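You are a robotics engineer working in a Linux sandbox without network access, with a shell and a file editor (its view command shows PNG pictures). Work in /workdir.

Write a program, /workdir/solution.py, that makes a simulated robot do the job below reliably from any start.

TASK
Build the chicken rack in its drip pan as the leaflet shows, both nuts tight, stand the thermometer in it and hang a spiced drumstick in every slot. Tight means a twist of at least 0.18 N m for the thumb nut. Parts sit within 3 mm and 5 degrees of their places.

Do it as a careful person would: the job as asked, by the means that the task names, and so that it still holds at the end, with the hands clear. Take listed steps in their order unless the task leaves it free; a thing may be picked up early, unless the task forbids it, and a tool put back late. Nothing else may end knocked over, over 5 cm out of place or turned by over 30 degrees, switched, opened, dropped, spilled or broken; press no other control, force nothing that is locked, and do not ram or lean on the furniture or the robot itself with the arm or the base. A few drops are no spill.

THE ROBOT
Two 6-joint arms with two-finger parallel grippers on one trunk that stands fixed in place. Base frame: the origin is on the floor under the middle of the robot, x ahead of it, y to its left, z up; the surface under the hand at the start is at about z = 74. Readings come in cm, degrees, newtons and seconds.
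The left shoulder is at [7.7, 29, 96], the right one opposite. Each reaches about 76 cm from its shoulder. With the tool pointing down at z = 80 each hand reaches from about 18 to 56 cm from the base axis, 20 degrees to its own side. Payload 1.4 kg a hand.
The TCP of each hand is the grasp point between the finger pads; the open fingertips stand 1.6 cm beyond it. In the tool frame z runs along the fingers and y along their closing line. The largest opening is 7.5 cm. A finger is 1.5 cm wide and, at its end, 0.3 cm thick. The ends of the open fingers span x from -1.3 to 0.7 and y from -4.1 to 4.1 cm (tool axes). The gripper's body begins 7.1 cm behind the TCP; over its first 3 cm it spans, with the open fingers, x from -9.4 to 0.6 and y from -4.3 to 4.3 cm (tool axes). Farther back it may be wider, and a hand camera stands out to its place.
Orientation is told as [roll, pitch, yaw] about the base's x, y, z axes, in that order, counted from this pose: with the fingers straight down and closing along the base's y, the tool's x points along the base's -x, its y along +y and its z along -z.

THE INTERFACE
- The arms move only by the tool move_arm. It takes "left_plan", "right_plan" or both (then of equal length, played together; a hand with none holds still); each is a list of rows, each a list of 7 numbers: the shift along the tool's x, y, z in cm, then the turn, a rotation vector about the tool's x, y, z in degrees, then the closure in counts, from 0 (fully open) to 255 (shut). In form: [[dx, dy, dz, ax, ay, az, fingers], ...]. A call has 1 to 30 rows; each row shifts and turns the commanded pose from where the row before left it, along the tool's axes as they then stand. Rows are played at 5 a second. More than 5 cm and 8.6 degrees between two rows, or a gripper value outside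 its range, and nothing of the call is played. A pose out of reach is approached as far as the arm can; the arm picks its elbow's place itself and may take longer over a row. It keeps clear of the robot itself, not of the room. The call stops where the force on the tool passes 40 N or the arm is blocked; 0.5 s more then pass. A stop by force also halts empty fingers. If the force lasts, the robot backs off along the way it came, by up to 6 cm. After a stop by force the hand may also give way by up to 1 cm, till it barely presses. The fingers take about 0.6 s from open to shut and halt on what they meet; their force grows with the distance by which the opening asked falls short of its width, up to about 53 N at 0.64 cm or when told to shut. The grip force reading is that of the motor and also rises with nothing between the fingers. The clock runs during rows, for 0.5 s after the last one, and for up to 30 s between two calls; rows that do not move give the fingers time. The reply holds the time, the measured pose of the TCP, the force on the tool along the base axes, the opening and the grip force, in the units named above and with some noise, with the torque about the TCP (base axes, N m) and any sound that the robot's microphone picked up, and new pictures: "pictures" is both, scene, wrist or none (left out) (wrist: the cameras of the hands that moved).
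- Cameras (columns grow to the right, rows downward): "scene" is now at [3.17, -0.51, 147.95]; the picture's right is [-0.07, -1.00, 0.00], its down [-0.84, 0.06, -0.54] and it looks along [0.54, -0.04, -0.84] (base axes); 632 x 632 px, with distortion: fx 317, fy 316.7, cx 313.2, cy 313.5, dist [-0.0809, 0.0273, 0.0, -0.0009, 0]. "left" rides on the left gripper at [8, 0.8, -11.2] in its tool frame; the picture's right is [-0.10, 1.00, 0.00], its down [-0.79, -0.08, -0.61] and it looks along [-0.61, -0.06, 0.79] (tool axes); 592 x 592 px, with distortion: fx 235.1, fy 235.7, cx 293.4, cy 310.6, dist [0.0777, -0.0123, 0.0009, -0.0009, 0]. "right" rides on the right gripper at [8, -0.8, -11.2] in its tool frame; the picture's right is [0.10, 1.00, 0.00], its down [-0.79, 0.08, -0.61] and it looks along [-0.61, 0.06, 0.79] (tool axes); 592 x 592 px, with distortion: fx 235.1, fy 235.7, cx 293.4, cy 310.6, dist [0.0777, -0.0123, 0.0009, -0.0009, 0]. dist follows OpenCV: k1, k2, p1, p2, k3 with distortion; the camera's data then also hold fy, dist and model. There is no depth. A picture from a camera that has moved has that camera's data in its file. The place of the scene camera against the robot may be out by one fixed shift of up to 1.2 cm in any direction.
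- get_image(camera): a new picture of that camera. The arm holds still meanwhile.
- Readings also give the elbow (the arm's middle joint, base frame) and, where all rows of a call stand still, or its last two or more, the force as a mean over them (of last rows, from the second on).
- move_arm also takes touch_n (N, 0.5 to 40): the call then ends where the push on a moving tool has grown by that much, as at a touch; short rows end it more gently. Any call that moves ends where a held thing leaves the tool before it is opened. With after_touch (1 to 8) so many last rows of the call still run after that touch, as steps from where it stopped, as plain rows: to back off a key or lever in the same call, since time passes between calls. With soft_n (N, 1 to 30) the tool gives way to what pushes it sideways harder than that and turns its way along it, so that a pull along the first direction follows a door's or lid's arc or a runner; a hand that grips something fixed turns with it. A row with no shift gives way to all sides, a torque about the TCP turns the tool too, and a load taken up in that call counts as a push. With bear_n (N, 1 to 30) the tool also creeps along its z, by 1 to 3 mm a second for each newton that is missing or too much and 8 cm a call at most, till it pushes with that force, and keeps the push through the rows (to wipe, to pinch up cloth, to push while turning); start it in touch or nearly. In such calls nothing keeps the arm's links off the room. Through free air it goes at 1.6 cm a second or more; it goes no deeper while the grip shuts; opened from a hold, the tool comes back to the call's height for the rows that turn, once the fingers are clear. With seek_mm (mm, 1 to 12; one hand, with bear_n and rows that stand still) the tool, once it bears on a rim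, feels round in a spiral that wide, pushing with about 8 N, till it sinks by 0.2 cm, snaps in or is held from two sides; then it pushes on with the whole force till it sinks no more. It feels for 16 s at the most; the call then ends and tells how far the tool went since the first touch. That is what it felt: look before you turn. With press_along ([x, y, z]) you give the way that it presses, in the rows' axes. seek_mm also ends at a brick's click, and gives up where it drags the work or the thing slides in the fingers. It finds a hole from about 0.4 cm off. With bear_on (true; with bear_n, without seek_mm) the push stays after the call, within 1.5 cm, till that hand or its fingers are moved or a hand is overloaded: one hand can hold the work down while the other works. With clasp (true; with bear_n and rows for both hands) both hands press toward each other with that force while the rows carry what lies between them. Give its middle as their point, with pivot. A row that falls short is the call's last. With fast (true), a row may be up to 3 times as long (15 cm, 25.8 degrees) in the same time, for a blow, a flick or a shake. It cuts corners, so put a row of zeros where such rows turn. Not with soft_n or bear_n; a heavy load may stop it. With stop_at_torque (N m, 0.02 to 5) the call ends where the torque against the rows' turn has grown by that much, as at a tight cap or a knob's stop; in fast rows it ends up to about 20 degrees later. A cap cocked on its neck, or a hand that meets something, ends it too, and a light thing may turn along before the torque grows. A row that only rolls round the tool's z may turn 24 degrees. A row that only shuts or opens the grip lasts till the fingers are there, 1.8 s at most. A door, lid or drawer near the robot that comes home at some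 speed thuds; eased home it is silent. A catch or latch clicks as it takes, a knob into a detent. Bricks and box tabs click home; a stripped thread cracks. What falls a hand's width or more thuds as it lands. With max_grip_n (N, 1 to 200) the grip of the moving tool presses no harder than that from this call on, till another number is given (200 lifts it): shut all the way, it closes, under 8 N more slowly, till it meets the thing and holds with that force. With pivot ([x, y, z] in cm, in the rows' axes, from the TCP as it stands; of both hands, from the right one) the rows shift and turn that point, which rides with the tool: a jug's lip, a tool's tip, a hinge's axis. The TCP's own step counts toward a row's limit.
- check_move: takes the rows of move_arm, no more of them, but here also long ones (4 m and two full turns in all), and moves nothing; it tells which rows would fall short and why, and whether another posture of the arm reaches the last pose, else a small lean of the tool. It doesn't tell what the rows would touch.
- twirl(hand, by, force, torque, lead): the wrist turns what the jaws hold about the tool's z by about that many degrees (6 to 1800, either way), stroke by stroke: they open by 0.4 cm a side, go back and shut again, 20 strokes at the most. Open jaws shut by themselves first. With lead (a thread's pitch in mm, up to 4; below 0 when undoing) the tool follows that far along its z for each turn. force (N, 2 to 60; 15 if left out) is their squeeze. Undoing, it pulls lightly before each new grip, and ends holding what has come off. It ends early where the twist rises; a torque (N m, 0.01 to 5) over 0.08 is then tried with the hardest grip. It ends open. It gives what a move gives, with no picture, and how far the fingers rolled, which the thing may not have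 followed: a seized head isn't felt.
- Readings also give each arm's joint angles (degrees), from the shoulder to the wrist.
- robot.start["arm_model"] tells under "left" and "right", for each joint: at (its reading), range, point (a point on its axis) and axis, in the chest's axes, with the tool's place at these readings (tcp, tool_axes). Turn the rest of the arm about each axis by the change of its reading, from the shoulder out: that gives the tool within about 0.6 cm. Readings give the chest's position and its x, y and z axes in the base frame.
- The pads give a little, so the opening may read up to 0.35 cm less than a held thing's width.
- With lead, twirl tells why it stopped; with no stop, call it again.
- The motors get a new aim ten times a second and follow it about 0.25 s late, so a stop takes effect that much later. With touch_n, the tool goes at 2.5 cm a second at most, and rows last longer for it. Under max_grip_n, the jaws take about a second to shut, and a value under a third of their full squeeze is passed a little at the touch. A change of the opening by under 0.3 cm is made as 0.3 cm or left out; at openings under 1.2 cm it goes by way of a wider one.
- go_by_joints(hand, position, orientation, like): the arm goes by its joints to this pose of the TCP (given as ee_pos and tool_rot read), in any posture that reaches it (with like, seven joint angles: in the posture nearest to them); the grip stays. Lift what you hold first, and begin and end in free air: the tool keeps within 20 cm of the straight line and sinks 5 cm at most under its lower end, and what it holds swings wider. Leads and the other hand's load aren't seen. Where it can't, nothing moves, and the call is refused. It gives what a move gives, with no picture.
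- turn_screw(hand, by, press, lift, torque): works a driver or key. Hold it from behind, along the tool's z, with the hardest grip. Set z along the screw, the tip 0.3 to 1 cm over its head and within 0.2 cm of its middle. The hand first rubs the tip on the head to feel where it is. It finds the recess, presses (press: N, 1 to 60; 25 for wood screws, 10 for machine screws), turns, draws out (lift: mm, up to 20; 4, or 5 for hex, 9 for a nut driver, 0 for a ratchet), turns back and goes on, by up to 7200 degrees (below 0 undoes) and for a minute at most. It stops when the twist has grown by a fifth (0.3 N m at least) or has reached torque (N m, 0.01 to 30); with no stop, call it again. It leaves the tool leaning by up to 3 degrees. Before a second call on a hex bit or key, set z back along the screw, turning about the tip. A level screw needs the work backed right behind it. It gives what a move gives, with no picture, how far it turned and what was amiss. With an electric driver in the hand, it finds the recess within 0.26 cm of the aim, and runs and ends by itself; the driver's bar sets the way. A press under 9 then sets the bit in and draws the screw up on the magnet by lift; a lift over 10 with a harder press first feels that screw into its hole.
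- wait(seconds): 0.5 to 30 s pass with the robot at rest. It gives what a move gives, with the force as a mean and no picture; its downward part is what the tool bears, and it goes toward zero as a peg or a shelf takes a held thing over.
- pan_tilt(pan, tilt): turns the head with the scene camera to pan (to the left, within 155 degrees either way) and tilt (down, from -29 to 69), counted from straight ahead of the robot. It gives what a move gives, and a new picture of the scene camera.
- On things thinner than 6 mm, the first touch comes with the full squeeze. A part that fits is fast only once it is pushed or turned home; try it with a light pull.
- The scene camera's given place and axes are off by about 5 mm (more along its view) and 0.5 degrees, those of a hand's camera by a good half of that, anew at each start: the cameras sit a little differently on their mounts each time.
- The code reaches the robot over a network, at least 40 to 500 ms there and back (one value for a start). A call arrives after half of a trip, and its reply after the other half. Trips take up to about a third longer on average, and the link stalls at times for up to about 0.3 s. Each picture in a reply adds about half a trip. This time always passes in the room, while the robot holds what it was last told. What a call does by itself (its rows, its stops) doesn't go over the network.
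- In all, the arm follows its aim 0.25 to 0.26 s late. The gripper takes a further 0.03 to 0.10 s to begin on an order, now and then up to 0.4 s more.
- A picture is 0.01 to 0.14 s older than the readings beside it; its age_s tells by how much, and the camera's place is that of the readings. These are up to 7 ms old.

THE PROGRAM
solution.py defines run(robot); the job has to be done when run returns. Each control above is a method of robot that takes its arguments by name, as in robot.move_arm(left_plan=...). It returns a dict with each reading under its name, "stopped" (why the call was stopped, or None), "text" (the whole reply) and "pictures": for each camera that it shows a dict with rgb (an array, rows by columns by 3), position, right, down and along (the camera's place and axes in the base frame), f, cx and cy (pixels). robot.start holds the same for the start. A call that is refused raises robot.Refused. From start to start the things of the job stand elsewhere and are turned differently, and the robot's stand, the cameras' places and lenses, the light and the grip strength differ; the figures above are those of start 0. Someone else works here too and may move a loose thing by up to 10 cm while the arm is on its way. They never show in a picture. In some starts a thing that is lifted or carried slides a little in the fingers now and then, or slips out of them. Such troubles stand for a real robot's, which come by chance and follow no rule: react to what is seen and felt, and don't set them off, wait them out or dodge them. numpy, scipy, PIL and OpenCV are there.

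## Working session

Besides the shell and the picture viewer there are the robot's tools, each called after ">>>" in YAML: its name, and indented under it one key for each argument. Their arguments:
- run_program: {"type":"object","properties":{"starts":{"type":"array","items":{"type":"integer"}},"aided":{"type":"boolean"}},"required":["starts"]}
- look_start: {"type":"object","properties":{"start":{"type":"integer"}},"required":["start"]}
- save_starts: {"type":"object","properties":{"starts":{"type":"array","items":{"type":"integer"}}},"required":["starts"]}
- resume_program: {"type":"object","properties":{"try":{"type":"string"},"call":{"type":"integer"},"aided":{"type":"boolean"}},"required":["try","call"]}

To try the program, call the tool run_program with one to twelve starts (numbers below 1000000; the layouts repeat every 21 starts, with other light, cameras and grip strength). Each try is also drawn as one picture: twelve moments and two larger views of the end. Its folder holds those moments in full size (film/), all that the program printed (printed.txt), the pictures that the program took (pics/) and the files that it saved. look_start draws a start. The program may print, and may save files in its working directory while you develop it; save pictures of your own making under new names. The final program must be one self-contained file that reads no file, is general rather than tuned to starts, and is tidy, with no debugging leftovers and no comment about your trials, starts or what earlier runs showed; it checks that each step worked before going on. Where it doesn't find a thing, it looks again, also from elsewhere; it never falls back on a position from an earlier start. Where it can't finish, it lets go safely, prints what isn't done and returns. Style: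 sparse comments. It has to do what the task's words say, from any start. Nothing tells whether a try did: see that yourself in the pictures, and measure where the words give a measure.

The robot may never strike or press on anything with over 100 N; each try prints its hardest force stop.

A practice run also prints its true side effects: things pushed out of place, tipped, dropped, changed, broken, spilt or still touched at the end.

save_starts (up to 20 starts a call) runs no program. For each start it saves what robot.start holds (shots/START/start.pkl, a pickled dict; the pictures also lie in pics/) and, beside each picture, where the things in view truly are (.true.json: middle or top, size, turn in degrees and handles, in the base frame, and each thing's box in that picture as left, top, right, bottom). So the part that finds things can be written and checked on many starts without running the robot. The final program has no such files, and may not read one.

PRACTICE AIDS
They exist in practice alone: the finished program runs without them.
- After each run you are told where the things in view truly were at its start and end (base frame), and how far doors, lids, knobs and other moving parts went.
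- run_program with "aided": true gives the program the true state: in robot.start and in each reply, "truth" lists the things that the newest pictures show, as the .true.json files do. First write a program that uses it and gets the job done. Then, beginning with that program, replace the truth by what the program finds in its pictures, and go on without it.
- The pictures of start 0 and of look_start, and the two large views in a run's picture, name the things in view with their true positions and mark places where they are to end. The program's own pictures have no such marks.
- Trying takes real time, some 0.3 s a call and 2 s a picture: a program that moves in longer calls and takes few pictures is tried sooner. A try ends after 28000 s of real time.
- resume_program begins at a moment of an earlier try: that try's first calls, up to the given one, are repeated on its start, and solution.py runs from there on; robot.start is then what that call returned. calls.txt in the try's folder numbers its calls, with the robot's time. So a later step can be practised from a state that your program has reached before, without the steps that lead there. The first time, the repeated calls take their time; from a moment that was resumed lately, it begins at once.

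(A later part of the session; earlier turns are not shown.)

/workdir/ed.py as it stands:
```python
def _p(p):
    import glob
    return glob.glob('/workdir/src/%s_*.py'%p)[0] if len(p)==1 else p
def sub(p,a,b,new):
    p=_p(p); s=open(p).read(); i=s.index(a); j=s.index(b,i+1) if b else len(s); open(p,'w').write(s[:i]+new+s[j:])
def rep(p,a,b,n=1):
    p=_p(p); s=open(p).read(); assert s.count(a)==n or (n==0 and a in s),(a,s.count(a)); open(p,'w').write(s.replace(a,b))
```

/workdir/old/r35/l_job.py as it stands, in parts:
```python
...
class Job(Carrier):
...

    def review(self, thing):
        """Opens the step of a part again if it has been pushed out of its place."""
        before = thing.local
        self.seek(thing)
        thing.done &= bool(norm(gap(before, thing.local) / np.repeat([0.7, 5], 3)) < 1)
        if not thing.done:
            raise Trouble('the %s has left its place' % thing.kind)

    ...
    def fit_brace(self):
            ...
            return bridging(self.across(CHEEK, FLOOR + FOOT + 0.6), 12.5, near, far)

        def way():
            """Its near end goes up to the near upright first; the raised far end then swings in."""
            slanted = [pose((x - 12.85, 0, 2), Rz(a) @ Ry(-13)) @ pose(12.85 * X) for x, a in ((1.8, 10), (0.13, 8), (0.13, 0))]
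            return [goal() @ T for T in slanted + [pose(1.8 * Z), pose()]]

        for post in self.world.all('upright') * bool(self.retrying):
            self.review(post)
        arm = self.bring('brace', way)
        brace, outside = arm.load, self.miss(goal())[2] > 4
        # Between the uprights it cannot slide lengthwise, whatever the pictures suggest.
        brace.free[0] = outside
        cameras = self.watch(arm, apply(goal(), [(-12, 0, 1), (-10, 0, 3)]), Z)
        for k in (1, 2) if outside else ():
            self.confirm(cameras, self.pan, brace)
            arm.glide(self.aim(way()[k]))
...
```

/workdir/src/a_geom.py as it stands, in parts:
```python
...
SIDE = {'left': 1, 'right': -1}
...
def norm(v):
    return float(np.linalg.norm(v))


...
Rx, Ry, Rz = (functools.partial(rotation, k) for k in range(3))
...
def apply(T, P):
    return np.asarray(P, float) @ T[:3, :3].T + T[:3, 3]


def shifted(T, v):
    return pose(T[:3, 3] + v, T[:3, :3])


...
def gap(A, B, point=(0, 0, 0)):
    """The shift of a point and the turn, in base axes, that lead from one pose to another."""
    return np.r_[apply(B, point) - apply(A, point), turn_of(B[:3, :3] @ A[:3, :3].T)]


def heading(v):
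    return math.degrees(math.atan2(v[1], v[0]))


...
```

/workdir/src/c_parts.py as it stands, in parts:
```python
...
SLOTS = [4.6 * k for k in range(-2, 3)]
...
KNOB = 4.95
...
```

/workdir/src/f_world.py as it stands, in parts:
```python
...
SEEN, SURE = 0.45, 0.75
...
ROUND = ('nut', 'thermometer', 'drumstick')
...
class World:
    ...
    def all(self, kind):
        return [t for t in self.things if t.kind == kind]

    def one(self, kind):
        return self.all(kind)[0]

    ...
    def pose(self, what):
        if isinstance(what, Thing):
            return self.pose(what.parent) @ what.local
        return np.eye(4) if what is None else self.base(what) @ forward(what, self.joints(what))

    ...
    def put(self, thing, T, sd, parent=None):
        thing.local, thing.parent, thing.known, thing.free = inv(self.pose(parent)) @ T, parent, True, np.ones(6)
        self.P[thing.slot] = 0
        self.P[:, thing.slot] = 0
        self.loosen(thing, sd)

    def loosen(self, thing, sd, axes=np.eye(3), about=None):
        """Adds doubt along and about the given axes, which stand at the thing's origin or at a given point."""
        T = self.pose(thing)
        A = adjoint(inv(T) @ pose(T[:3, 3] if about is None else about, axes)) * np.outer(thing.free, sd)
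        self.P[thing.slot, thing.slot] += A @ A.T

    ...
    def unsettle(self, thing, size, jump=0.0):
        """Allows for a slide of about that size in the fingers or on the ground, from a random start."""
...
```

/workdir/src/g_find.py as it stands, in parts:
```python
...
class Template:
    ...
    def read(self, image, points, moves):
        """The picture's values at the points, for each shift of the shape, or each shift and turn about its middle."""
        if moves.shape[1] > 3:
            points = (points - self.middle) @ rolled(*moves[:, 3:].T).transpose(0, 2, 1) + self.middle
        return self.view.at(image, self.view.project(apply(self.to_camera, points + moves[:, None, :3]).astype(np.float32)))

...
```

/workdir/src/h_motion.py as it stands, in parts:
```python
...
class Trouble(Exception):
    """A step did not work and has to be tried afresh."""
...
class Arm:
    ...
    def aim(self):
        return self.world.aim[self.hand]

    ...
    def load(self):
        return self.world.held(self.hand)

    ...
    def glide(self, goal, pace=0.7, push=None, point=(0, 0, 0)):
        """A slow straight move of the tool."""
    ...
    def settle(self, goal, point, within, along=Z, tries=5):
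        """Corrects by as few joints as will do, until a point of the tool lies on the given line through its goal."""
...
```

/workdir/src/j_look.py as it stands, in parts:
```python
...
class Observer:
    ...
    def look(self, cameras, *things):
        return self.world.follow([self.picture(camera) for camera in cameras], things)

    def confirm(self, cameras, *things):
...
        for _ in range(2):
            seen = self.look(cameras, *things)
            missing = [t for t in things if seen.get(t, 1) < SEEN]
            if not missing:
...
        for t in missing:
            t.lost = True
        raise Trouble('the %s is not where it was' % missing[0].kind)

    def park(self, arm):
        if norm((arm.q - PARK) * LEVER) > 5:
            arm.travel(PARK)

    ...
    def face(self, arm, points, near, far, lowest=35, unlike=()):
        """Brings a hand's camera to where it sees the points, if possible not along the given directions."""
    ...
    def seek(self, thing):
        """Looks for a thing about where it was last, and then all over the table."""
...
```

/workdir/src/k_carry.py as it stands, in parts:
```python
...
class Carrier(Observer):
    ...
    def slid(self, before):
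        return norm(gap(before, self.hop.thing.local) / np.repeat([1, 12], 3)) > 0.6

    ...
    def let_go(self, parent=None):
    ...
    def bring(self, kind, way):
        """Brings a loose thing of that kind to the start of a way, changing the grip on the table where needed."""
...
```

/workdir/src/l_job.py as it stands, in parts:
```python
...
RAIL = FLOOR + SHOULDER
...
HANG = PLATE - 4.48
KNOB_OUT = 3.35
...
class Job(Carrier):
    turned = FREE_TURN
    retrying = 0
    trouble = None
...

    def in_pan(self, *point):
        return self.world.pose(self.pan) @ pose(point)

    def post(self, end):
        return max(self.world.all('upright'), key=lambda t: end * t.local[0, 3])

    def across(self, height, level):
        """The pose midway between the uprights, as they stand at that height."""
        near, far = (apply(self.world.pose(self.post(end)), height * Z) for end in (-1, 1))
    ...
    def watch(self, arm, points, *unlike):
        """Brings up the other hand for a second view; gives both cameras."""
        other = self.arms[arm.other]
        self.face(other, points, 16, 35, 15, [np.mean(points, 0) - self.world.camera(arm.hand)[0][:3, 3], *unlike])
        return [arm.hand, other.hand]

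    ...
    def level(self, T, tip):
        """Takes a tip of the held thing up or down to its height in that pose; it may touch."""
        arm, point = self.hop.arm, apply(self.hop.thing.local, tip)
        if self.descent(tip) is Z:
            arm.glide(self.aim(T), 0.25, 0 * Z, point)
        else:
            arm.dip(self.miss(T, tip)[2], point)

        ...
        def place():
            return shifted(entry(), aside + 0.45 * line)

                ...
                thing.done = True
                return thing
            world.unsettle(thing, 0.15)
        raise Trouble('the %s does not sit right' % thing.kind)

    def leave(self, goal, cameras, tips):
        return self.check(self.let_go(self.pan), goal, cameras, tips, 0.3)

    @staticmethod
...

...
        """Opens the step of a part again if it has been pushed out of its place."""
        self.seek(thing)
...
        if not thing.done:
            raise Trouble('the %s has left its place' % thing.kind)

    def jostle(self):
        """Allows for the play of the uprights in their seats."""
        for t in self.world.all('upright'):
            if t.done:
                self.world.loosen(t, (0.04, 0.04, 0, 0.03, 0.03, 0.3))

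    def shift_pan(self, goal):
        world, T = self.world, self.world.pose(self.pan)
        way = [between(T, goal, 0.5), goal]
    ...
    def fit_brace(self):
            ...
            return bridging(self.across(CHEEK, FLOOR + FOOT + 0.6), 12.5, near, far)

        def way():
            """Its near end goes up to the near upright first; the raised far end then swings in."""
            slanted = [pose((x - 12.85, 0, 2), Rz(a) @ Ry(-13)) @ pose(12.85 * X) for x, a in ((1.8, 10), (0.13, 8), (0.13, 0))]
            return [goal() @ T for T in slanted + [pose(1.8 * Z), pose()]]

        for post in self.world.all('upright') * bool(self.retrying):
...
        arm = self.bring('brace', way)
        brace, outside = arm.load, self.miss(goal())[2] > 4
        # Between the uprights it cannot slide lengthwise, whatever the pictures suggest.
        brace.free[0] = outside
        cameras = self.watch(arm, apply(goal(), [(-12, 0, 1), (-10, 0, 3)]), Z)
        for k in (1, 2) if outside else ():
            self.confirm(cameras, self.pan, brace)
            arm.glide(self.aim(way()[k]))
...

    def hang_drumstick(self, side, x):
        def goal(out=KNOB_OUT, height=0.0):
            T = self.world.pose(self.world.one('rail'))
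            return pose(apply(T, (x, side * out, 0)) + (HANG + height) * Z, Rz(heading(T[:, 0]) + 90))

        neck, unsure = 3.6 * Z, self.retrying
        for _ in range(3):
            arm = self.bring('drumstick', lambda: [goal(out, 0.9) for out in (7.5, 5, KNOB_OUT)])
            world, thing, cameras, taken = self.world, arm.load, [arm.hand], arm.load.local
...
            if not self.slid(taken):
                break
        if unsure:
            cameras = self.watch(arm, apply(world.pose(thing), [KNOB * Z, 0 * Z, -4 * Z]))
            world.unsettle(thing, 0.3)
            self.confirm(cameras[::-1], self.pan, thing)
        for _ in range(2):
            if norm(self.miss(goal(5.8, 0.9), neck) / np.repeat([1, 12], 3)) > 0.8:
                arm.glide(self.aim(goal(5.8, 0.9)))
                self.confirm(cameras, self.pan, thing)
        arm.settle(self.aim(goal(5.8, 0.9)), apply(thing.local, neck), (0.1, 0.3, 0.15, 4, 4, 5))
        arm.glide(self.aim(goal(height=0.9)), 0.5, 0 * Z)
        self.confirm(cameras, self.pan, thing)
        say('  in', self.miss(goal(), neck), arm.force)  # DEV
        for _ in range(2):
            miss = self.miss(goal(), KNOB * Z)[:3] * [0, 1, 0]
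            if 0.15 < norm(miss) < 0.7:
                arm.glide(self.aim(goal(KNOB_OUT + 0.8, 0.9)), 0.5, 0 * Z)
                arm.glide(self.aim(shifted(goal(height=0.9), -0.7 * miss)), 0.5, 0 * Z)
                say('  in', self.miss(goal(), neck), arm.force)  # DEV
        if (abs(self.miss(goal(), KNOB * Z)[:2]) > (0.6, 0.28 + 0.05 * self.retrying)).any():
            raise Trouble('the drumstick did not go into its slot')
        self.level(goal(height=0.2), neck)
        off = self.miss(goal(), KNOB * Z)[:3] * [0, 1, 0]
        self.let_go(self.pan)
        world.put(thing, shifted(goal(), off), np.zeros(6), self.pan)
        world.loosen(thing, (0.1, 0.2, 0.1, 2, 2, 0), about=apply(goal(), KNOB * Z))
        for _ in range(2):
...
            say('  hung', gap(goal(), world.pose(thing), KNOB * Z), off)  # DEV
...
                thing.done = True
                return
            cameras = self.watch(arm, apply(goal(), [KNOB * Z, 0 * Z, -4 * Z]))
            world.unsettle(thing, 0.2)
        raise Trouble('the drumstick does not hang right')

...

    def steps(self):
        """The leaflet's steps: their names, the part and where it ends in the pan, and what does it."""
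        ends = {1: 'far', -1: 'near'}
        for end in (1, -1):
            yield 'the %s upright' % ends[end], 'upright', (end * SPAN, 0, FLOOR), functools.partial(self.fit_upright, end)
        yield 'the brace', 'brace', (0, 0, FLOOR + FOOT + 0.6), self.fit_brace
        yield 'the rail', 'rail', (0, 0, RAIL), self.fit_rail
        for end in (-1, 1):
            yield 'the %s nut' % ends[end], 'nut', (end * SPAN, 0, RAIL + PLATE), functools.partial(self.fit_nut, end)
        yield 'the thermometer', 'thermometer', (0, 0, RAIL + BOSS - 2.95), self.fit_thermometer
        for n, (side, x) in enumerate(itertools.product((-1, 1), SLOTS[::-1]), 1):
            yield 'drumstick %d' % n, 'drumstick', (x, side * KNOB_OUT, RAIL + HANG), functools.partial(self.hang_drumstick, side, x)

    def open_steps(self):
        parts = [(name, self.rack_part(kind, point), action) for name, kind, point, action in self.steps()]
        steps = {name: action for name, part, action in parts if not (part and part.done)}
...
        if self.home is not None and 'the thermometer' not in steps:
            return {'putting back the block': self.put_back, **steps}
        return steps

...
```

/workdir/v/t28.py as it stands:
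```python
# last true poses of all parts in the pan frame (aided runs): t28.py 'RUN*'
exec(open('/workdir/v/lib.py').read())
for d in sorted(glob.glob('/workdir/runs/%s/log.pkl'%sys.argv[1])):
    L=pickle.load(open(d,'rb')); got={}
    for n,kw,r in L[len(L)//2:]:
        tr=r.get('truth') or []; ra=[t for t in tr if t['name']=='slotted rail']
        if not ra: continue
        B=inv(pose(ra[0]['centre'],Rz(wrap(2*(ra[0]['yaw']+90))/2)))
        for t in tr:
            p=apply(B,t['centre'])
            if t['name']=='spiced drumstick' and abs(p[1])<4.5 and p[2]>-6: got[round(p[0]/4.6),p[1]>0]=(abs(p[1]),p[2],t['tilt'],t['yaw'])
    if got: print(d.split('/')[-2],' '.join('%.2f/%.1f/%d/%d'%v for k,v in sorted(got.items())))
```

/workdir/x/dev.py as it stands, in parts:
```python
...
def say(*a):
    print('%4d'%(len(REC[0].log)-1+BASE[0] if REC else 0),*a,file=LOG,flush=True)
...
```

```bash
cd /workdir && python - <<'E'
exec(open('ed.py').read())
rep('j','''    def confirm(self, cameras, *things):
        for _ in range(2):''','''    def confirm(self, cameras, *things):
        """Makes sure that the things are about where they are thought to be; tells whether all were in sight."""
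        for _ in range(2):''')
rep('j','''            if not missing:
                return
''','''            if not missing:
                return all(t in seen for t in things)
''')
sub('l','''    def hang_drumstick(self, side, x):''','''    def steps(self):''','''    def hang_drumstick(self, side, x):
        def goal(out=KNOB_OUT, height=0.0):
            T = self.world.pose(self.world.one('rail'))
            return pose(apply(T, (x, side * out, 0)) + (HANG + height) * Z, Rz(heading(T[:, 0]) + 90))

        neck, unsure = 3.6 * Z, self.retrying
        for _ in range(3):
            arm = self.bring('drumstick', lambda: [goal(out, 0.9) for out in (7.5, 5, KNOB_OUT)])
            world, thing, cameras, taken = self.world, arm.load, [arm.hand], arm.load.local
            unsure += not self.confirm(cameras, self.pan, thing) or norm(gap(taken, thing.local, neck)[:3]) > 0.3
            if not self.slid(taken):
                break
        if unsure:
            cameras = self.watch(arm, apply(world.pose(thing), [KNOB * Z, 0 * Z, -4 * Z]))
            world.unsettle(thing, 0.3)
            self.confirm(cameras[::-1], self.pan, thing)
        for _ in range(2):
            if norm(self.miss(goal(5.8, 0.9), neck) / np.repeat([1, 12], 3)) > 0.8:
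                arm.glide(self.aim(goal(5.8, 0.9)))
                self.confirm(cameras, self.pan, thing)
        arm.settle(self.aim(goal(5.8, 0.9)), apply(thing.local, neck), (0.1, 0.3, 0.15, 4, 4, 5))
        arm.glide(self.aim(goal(height=0.9)), 0.5, 0 * Z)
        self.confirm(cameras, self.pan, thing)
        say('  in', self.miss(goal(), neck), arm.force)  # DEV
        for _ in range(2):
            miss = self.miss(goal(), KNOB * Z)[:3] * [0, 1, 0]
            if 0.15 < norm(miss) < 0.7:
                arm.glide(self.aim(goal(KNOB_OUT + 0.8, 0.9)), 0.5, 0 * Z)
                arm.glide(self.aim(shifted(goal(height=0.9), -0.7 * miss)), 0.5, 0 * Z)
                say('  in', self.miss(goal(), neck), arm.force)  # DEV
        if (abs(self.miss(goal(), KNOB * Z)[:2]) > (0.6, 0.28 + 0.05 * self.retrying)).any():
            raise Trouble('the drumstick did not go into its slot')
        self.level(goal(height=0.2), neck)
        off = self.miss(goal(), KNOB * Z)[:3] * [0, 1, 0]
        self.let_go(self.pan)
        world.put(thing, shifted(goal(), off), np.zeros(6), self.pan)
        world.loosen(thing, (0.1, 0.2, 0.1, 2, 2, 0), about=apply(goal(), KNOB * Z))
        for _ in range(2):
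            seen = self.confirm(cameras, self.pan, thing)
            say('  hung', gap(goal(), world.pose(thing), KNOB * Z), off)  # DEV
            if seen and (abs(gap(goal(), world.pose(thing), KNOB * Z)[:3]) < (0.5, 0.35 + 0.3 * self.retrying, 0.5)).all():
                thing.done = True
                return
            cameras = self.watch(arm, apply(goal(), [KNOB * Z, 0 * Z, -4 * Z]))
            world.unsettle(thing, 0.2)
        raise Trouble('the drumstick does not hang right')

    def look_over(self):
        """Looks at the finished rack from both sides, and more closely at what seems to have moved."""
        world = self.world
        for hand, arm in self.arms.items():
            row = {t: t.local for t in world.all('drumstick') + world.all('thermometer') if t.done and SIDE[hand] * t.local[1, 3] > -1}
            self.park(self.arms[arm.other])
            self.face(arm, [self.in_pan(x, SIDE[hand] * 5, RAIL - 4)[:3, 3] for x in SLOTS], 22, 35, 15, [X, Z])
            seen = self.look([hand], self.pan, *row)
            for thing, before in row.items():
                if seen.get(thing, 1) < SEEN or not self.stayed(thing, before):
                    self.review(thing, before)
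        self.looked_over = True

''')
sub('l','''    def review(self, thing):''','''    def jostle(self):''','''    @staticmethod
    def stayed(thing, before):
        return bool(norm(gap(before, thing.local) / np.repeat([0.7, 5 + 15 * (thing.kind in ROUND)], 3)) < 1)

    def review(self, thing, before):
        """Opens the step of a part again if it has been pushed out of its place."""
        self.seek(thing)
        thing.done &= self.stayed(thing, before)
        if not thing.done:
            raise Trouble('the %s has left its place' % thing.kind)

''')
rep('l','self.review(post)','self.review(post, post.local)')
rep('l','''    trouble = None

    def in_pan''','''    trouble = None
    looked_over = False

    def in_pan''')
rep('l','''        if self.home is not None and 'the thermometer' not in steps:''','''        if not self.looked_over:
            steps['the last check'] = self.look_over
        if self.home is not None and 'the thermometer' not in steps:''')
E
./mk.sh x/dev.py x/full.py; cat x/dev.py x/full.py x/final.py fin.sh; (timeout 560 python v/fake.py 4 > /tmp/fake4.out 2>&1; tail -5 /tmp/fake4.out; grep -c . /tmp/fake/dbg.txt; grep "TROUBLE\|END" /tmp/fake/dbg.txt | cut -c1-200; tail -8 /tmp/fake/dbg.txt | cut -c1-250)
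```

```text
# ---- development aids
import pickle, time, traceback
np.set_printoptions(precision=2, suppress=True, linewidth=190)
KIND={'drip pan':'pan','rack upright':'upright','cross brace':'brace','slotted rail':'rail','oven thermometer':'thermometer','spiced drumstick':'drumstick','thumb nut':'nut'}
MID={'pan':1,'upright':8.2,'brace':0,'rail':1,'thermometer':0,'drumstick':0,'nut':.9}
def true_pose(t):
    k=KIND[t['name']]
    R=Rz(t['yaw'])@Rx(t['tilt']) if k in('drumstick','thermometer') else Rz(t['yaw']+90)
    return k,pose(np.array(t['centre'])-R[:,2]*MID[k],R)
class Recorder:
    def __init__(s, robot):
        s.robot=robot; s.Refused=robot.Refused; s.start=robot.start; s.log=[('start',{},s.pack(robot.start))]
    def pack(s,r):
        r=dict(r)
        if r.get('pictures'): r['pictures']={c:{**p,'rgb':BASE[0]+len(getattr(s,'log')) if 'log' in vars(s) else None} for c,p in r['pictures'].items()}
        return r
    def __getattr__(s,name):
        def f(**kw):
            r=getattr(s.robot,name)(**kw); s.log.append((name,kw,s.pack(r))); s.last=r; return r
        return f
    def save(s): pickle.dump(s.log,open('log.pkl','wb'))
def room18(w,truth):
    for t in truth:
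        k,T=true_pose(t); w.put(next(a for a in w.all(k) if not a.known),T,lying(.04,.3))
    w.put(w.one('leaflet'),pose((59.96,-11.95,74),Rz(3.03)),lying(.3,.5)); w.put(w.one('block'),pose((50,-41,74)),lying(.1,.5))
    w.put(w.all('board')[0],pose((40.5,-25.65,74),Rz(1)),lying(.3,.5)); w.put(w.all('board')[1],pose((38.4,18.4,74),Rz(-2.7)),lying(.3,.5)); w.put(w.one('table'),pose((53,-3,74)),lying(.5,.2))
LOG=open('dbg.txt','w'); REC=[]
def say(*a):
    print('%4d'%(len(REC[0].log)-1+BASE[0] if REC else 0),*a,file=LOG,flush=True)
def off(w,t,truth):
    T=w.pose(t); c=[U for k,U in map(true_pose,[a for a in truth or [] if a['name'] in KIND]) if k==t.kind and norm(U[:3,3]-T[:3,3])<5]
    if not c: return None
    m=[0,0,MID[t.kind]]; return min((apply(T,m)-apply(U,m) for U in c),key=norm)
def report(w,truth):
    for t in w.things:
        if t.kind!='drumstick' or not t.known: say('  ',t.kind,t.known and (w.pose(t)[:3,3],round(heading(w.pose(t)[:,0])),off(w,t,truth)))
def instrument(j,r):
    REC.append(r); w=j.world; look=j.look
    def look2(cameras,*things,**k):
        pre=snapshot(j); A=[w.pose(h) for h in cameras if h!='scene']; L=[t.local for t in things]; t0=time.time(); s=look(cameras,*things,**k); t0=time.time()-t0
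        say('see',''.join(c[0] for c in cameras),'inn',*['%.2f'%norm(gap(a,w.pose(h))[:3]) for a,h in zip(A,[c for c in cameras if c!='scene'])],' '.join('%s%d'%(t.kind[:2],min(9,v*10)) for t,v in s.items() if t.kind not in('drumstick','board','leaflet') and t not in things),'d'+''.join('%d'%min(9,v*10) for t,v in s.items() if t.kind=='drumstick' and t not in things),
            *['| %s %.2f moved %.2f/%.1f'%(t.kind[:2],s.get(t,-1),norm(gap(l,t.local)[:3]),norm(gap(l,t.local)[3:])) for t,l in zip(things,L)],*[off(w,t,r.last.get('truth'))-off(w,j.pan,r.last.get('truth')) for t in things if t is not j.pan and off(w,t,r.last.get('truth')) is not None and off(w,j.pan,r.last.get('truth')) is not None])
        for i,view in zip(range(-len(cameras),0),list(j.views)[-len(cameras):]):
            r.log[i][2]['world']=([(t.known,t.parent if not isinstance(t.parent,Thing) else w.things.index(t.parent),t.local) for t in w.things],w.x.copy(),view.readings,w.mount)
        if any(s.get(t,1)<.7 or norm(gap(l,t.local)[:3])>.3 for t,l in zip(things,L)): r.log[-1][2]['pre']=pre
        return s
    j.look=look2
    plan=j.plan
    def plan2(things,way):
        t0=time.time(); hop=plan(things,way); thing=hop.thing; T=w.pose(thing)@hop.take.spin@hop.grip.pose; U=hop.way[-1]@hop.give.spin@hop.grip.pose
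        say('PLAN' if hop.way is way else 'DETOUR',thing.kind,'%.0fs'%(time.time()-t0),hop.arm.hand,'w',hop.grip.width,'%.1f'%hop.take.opening,'at',T[:3,3].round(),'q',hop.arm.solve(T).round(),'to',U[:3,3].round(),'q',hop.arm.solve(U).round(),'cost %.1f %.1f %.1f'%(hop.take.cost,hop.give.cost,hop.cost)); return hop
    j.plan=plan2
    for a in j.arms.values():
        def wrap_(a=a,jaws=a.jaws,call=a.call):
            def jaws2(*x,**k): jaws(*x,**k); x[0]==0 and LOUD[0]<50 and say('jaws',x,a.width,a.reply[a.hand+'_grasp_force'])
            def call2(*x,**k):
                try: return call(*x,**k)
                except Trouble as e: x[0]!="move_arm" and say("REFUSED",e); raise
                finally:
                    extra=[l for l in a.reply['text'].split('\n') if not l.startswith(('left_','right_','time','chest','head','left joints','right joints','stops so far'))]
                    if extra: say('TEXT',extra)
            def settle2(goal,point=(0,0,0),*x,settle=a.settle,**k):
                n=len(r.log); f=a.follow; L=[gap(goal,a.tool,point)]
                def f2(*y,**z): f(*y,**z); L.append(gap(goal,a.tool,point))
                a.follow=f2
                try: return settle(goal,point,*x,**k)
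                finally:
                    del a.follow; len(L)>LOUD[0] and say("settle",*[l[:3] for l in L])
            a.jaws=jaws2; a.call=call2; a.settle=settle2
        wrap_()
    global find
    f0=find
    def find2(w,views,thing,*a,**k):
        t0=time.time(); f=f0(w,views,thing,*a,**k); g=[]
        for s,T in f:
            if all(norm(T[:3,3]-U[:3,3])>4 for _,U in g): g.append((s,T))
        say('find',thing.kind,'%.0fs'%(time.time()-t0),' '.join('%.2f(%.0f,%.0f)'%(s,T[0,3],T[1,3]) for s,T in g[:len(w.all(thing.kind))+2][-4:])); return f
    find=find2
def stare(j,arm,point,way,near,far=None,spread=12):
    w=j.world; n=6000; rng=w.rng; d=unit(unit(way)+rng.normal(size=(n,3))*math.radians(spread)); x=unit(np.cross(rng.normal(size=(n,3)),d))
    C=np.tile(np.eye(4),(n,1,1)); C[:,:3,:3]=np.stack([x,np.cross(d,x),d],-1)@Rx(rng.uniform(-40,-5,n)); r=rng.uniform(near,far or near+3,n); C[:,:3,3]=point-d*r[:,None]
    Q=arm.solve(C@inv(w.mount[arm.hand])); ok=spare(Q).min(1)>2; Q,d,r=Q[ok],d[ok],r[ok]; ok=arm.clearance(Q,load=arm.load)>1.2; Q,d,r=Q[ok],d[ok],r[ok]
    arm.travel(Q[np.argmin(strain(Q)+20*(1-d@unit(way))+4*r/near)])
def snapshot(j):
    w=j.world; n=len(REC[0].log)-1+BASE[0]; idx=lambda p:w.things.index(p) if isinstance(p,Thing) else p
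    return pickle.dumps(dict(n=n,things=[{**{k:v for k,v in vars(t).items() if k!='shape'},'parent':idx(t.parent)} for t in w.things],
           w={k:v for k,v in vars(w).items() if k not in('things','see')},arms={h:{k:({x:y for x,y in v.items() if x!='pictures'} if k=='reply' else v) for k,v in vars(a).items() if k not in('robot','world') and not callable(v)} for h,a in j.arms.items()},
           job={k:v for k,v in vars(j).items() if isinstance(v,(int,float,np.ndarray,str))},hop=j.hop and (j.hop.cost,idx(j.hop.thing),j.hop.arm.hand,tuple(j.hop.grip),tuple(j.hop.take),tuple(j.hop.give),j.hop.way)))
def checkpoint(j,name):
    n=len(REC[0].log)-1+BASE[0]; open('ck%d.pkl'%n,'wb').write(snapshot(j))
BASE=[0]; LOUD=[2]
def restore(j,path):
    if '@' in path: path,i=path.split('@'); d=pickle.loads(pickle.load(open(path+'/log.pkl','rb'))[int(i)][2]['ck'])
    else: d=pickle.load(open(path,'rb'))
    w=j.world; vars(w).update(d['w']); BASE[0]=d['n']; vars(j).update(d['job'])
    for t,v in zip(w.things,d['things']):
        vars(t).update(v)
        if isinstance(t.parent,int): t.parent=w.things[t.parent]
    for h,a in j.arms.items(): vars(a).update({k:v for k,v in d['arms'][h].items() if not(k.startswith('drag') and len(v)!=len(a.drag))})
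    if 'aim' not in d['w']: w.aim={h:d['arms'][h]['aim'] for h in HANDS}; w.adrift=set(HANDS)
    h=d.get('hop'); j.hop=h and Hop(h[0],w.things[h[1]],j.arms[h[2]],Grip(*h[3]),Reach(*h[4]),Reach(*h[5]),h[6])
def begin(robot,resume=None):
    r=Recorder(robot)
    if resume:
        s=pickle.load(open('/workdir/shots/0/start.pkl','rb')); r.start={**s,**{k:v for k,v in robot.start.items() if k!='pictures'}}
    j=Job(r)
    if resume: restore(j,'/workdir/runs/'+resume)
    instrument(j,r); return r,j

def run(robot):
    r, j = begin(robot); t0=time.time()
    try: j.work()
    except Exception: say(traceback.format_exc()); print(traceback.format_exc()[-100:])
    say('END',list(j.open_steps()),'sim',j.arms['right'].reply['time'],'wall',time.time()-t0); print('open:',len(j.open_steps()))
    r.save()


def run(robot):
    job = Job(robot)
    job.work()
    left = job.open_steps()
    print('Not done: %s (%s).' % (', '.join(left), job.trouble) if left else 'The rack is built and loaded.')
#!/bin/bash
# builds the tidy solution.py
cd /workdir; cat src/[a-z]_*.py x/final.py | grep -v '# DEV$' > solution.py; python -c "import ast;ast.parse(open('/workdir/solution.py').read())"; grep -n 'say(' solution.py; wc -l solution.py
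open: 0
583 4958 66.4967885017395
463
 805 END [] sim 1458 wall 66.44692492485046
 791 see l inn 0.00 up9 up9 br9 ra9 nu9 nu9 th9 bl9 ta9 d999999999 | pa 1.00 moved 0.00/0.0 | dr 1.00 moved 0.00/0.0
 791   in [-0.    0.    0.9   0.01  0.01 -0.  ] [ 0.5  1.3 -0.3]
 796 see l inn 0.00 up9 up9 br9 ra9 nu9 nu9 th9 bl9 ta9 d999999999 | pa 1.00 moved 0.00/0.0 | dr 1.00 moved 0.00/0.0
 796   hung [-0.    0.07  0.    0.    0.    0.  ] [-0.    0.07  0.  ]
 796 STEP the last check 1398 1434
 799 see l inn 0.00 up9 up9 br9 ra9 nu9 nu9 bl9 ta9 d99999 | pa 1.00 moved 0.00/0.0 | dr 1.00 moved 0.00/0.0 | dr 1.00 moved 0.00/0.0 | dr 1.00 moved 0.00/0.0 | dr 1.00 moved 0.00/0.0 | dr 1.00 moved 0.00/0.0 | th 1.00 moved 0.00/0.0
 804 see r inn 0.00 up9 up9 br9 ra9 nu9 nu9 bl9 ta9 d99999 | pa 1.00 moved 0.00/0.0 | dr 1.00 moved 0.00/0.0 | dr 1.00 moved 0.00/0.0 | dr 1.00 moved 0.00/0.0 | dr 1.00 moved 0.00/0.0 | dr 1.00 moved 0.00/0.0 | th 1.00 moved 0.00/0.0
 805 END [] sim 1458 wall 66.44692492485046
```

```bash
cd /workdir && mkdir -p old/r36 && cp src/*.py old/r36/ && sed -i 's/abs(p\[1\])<4.5/abs(p[1])<6/' v/t28.py
```

```text
(no output)
```

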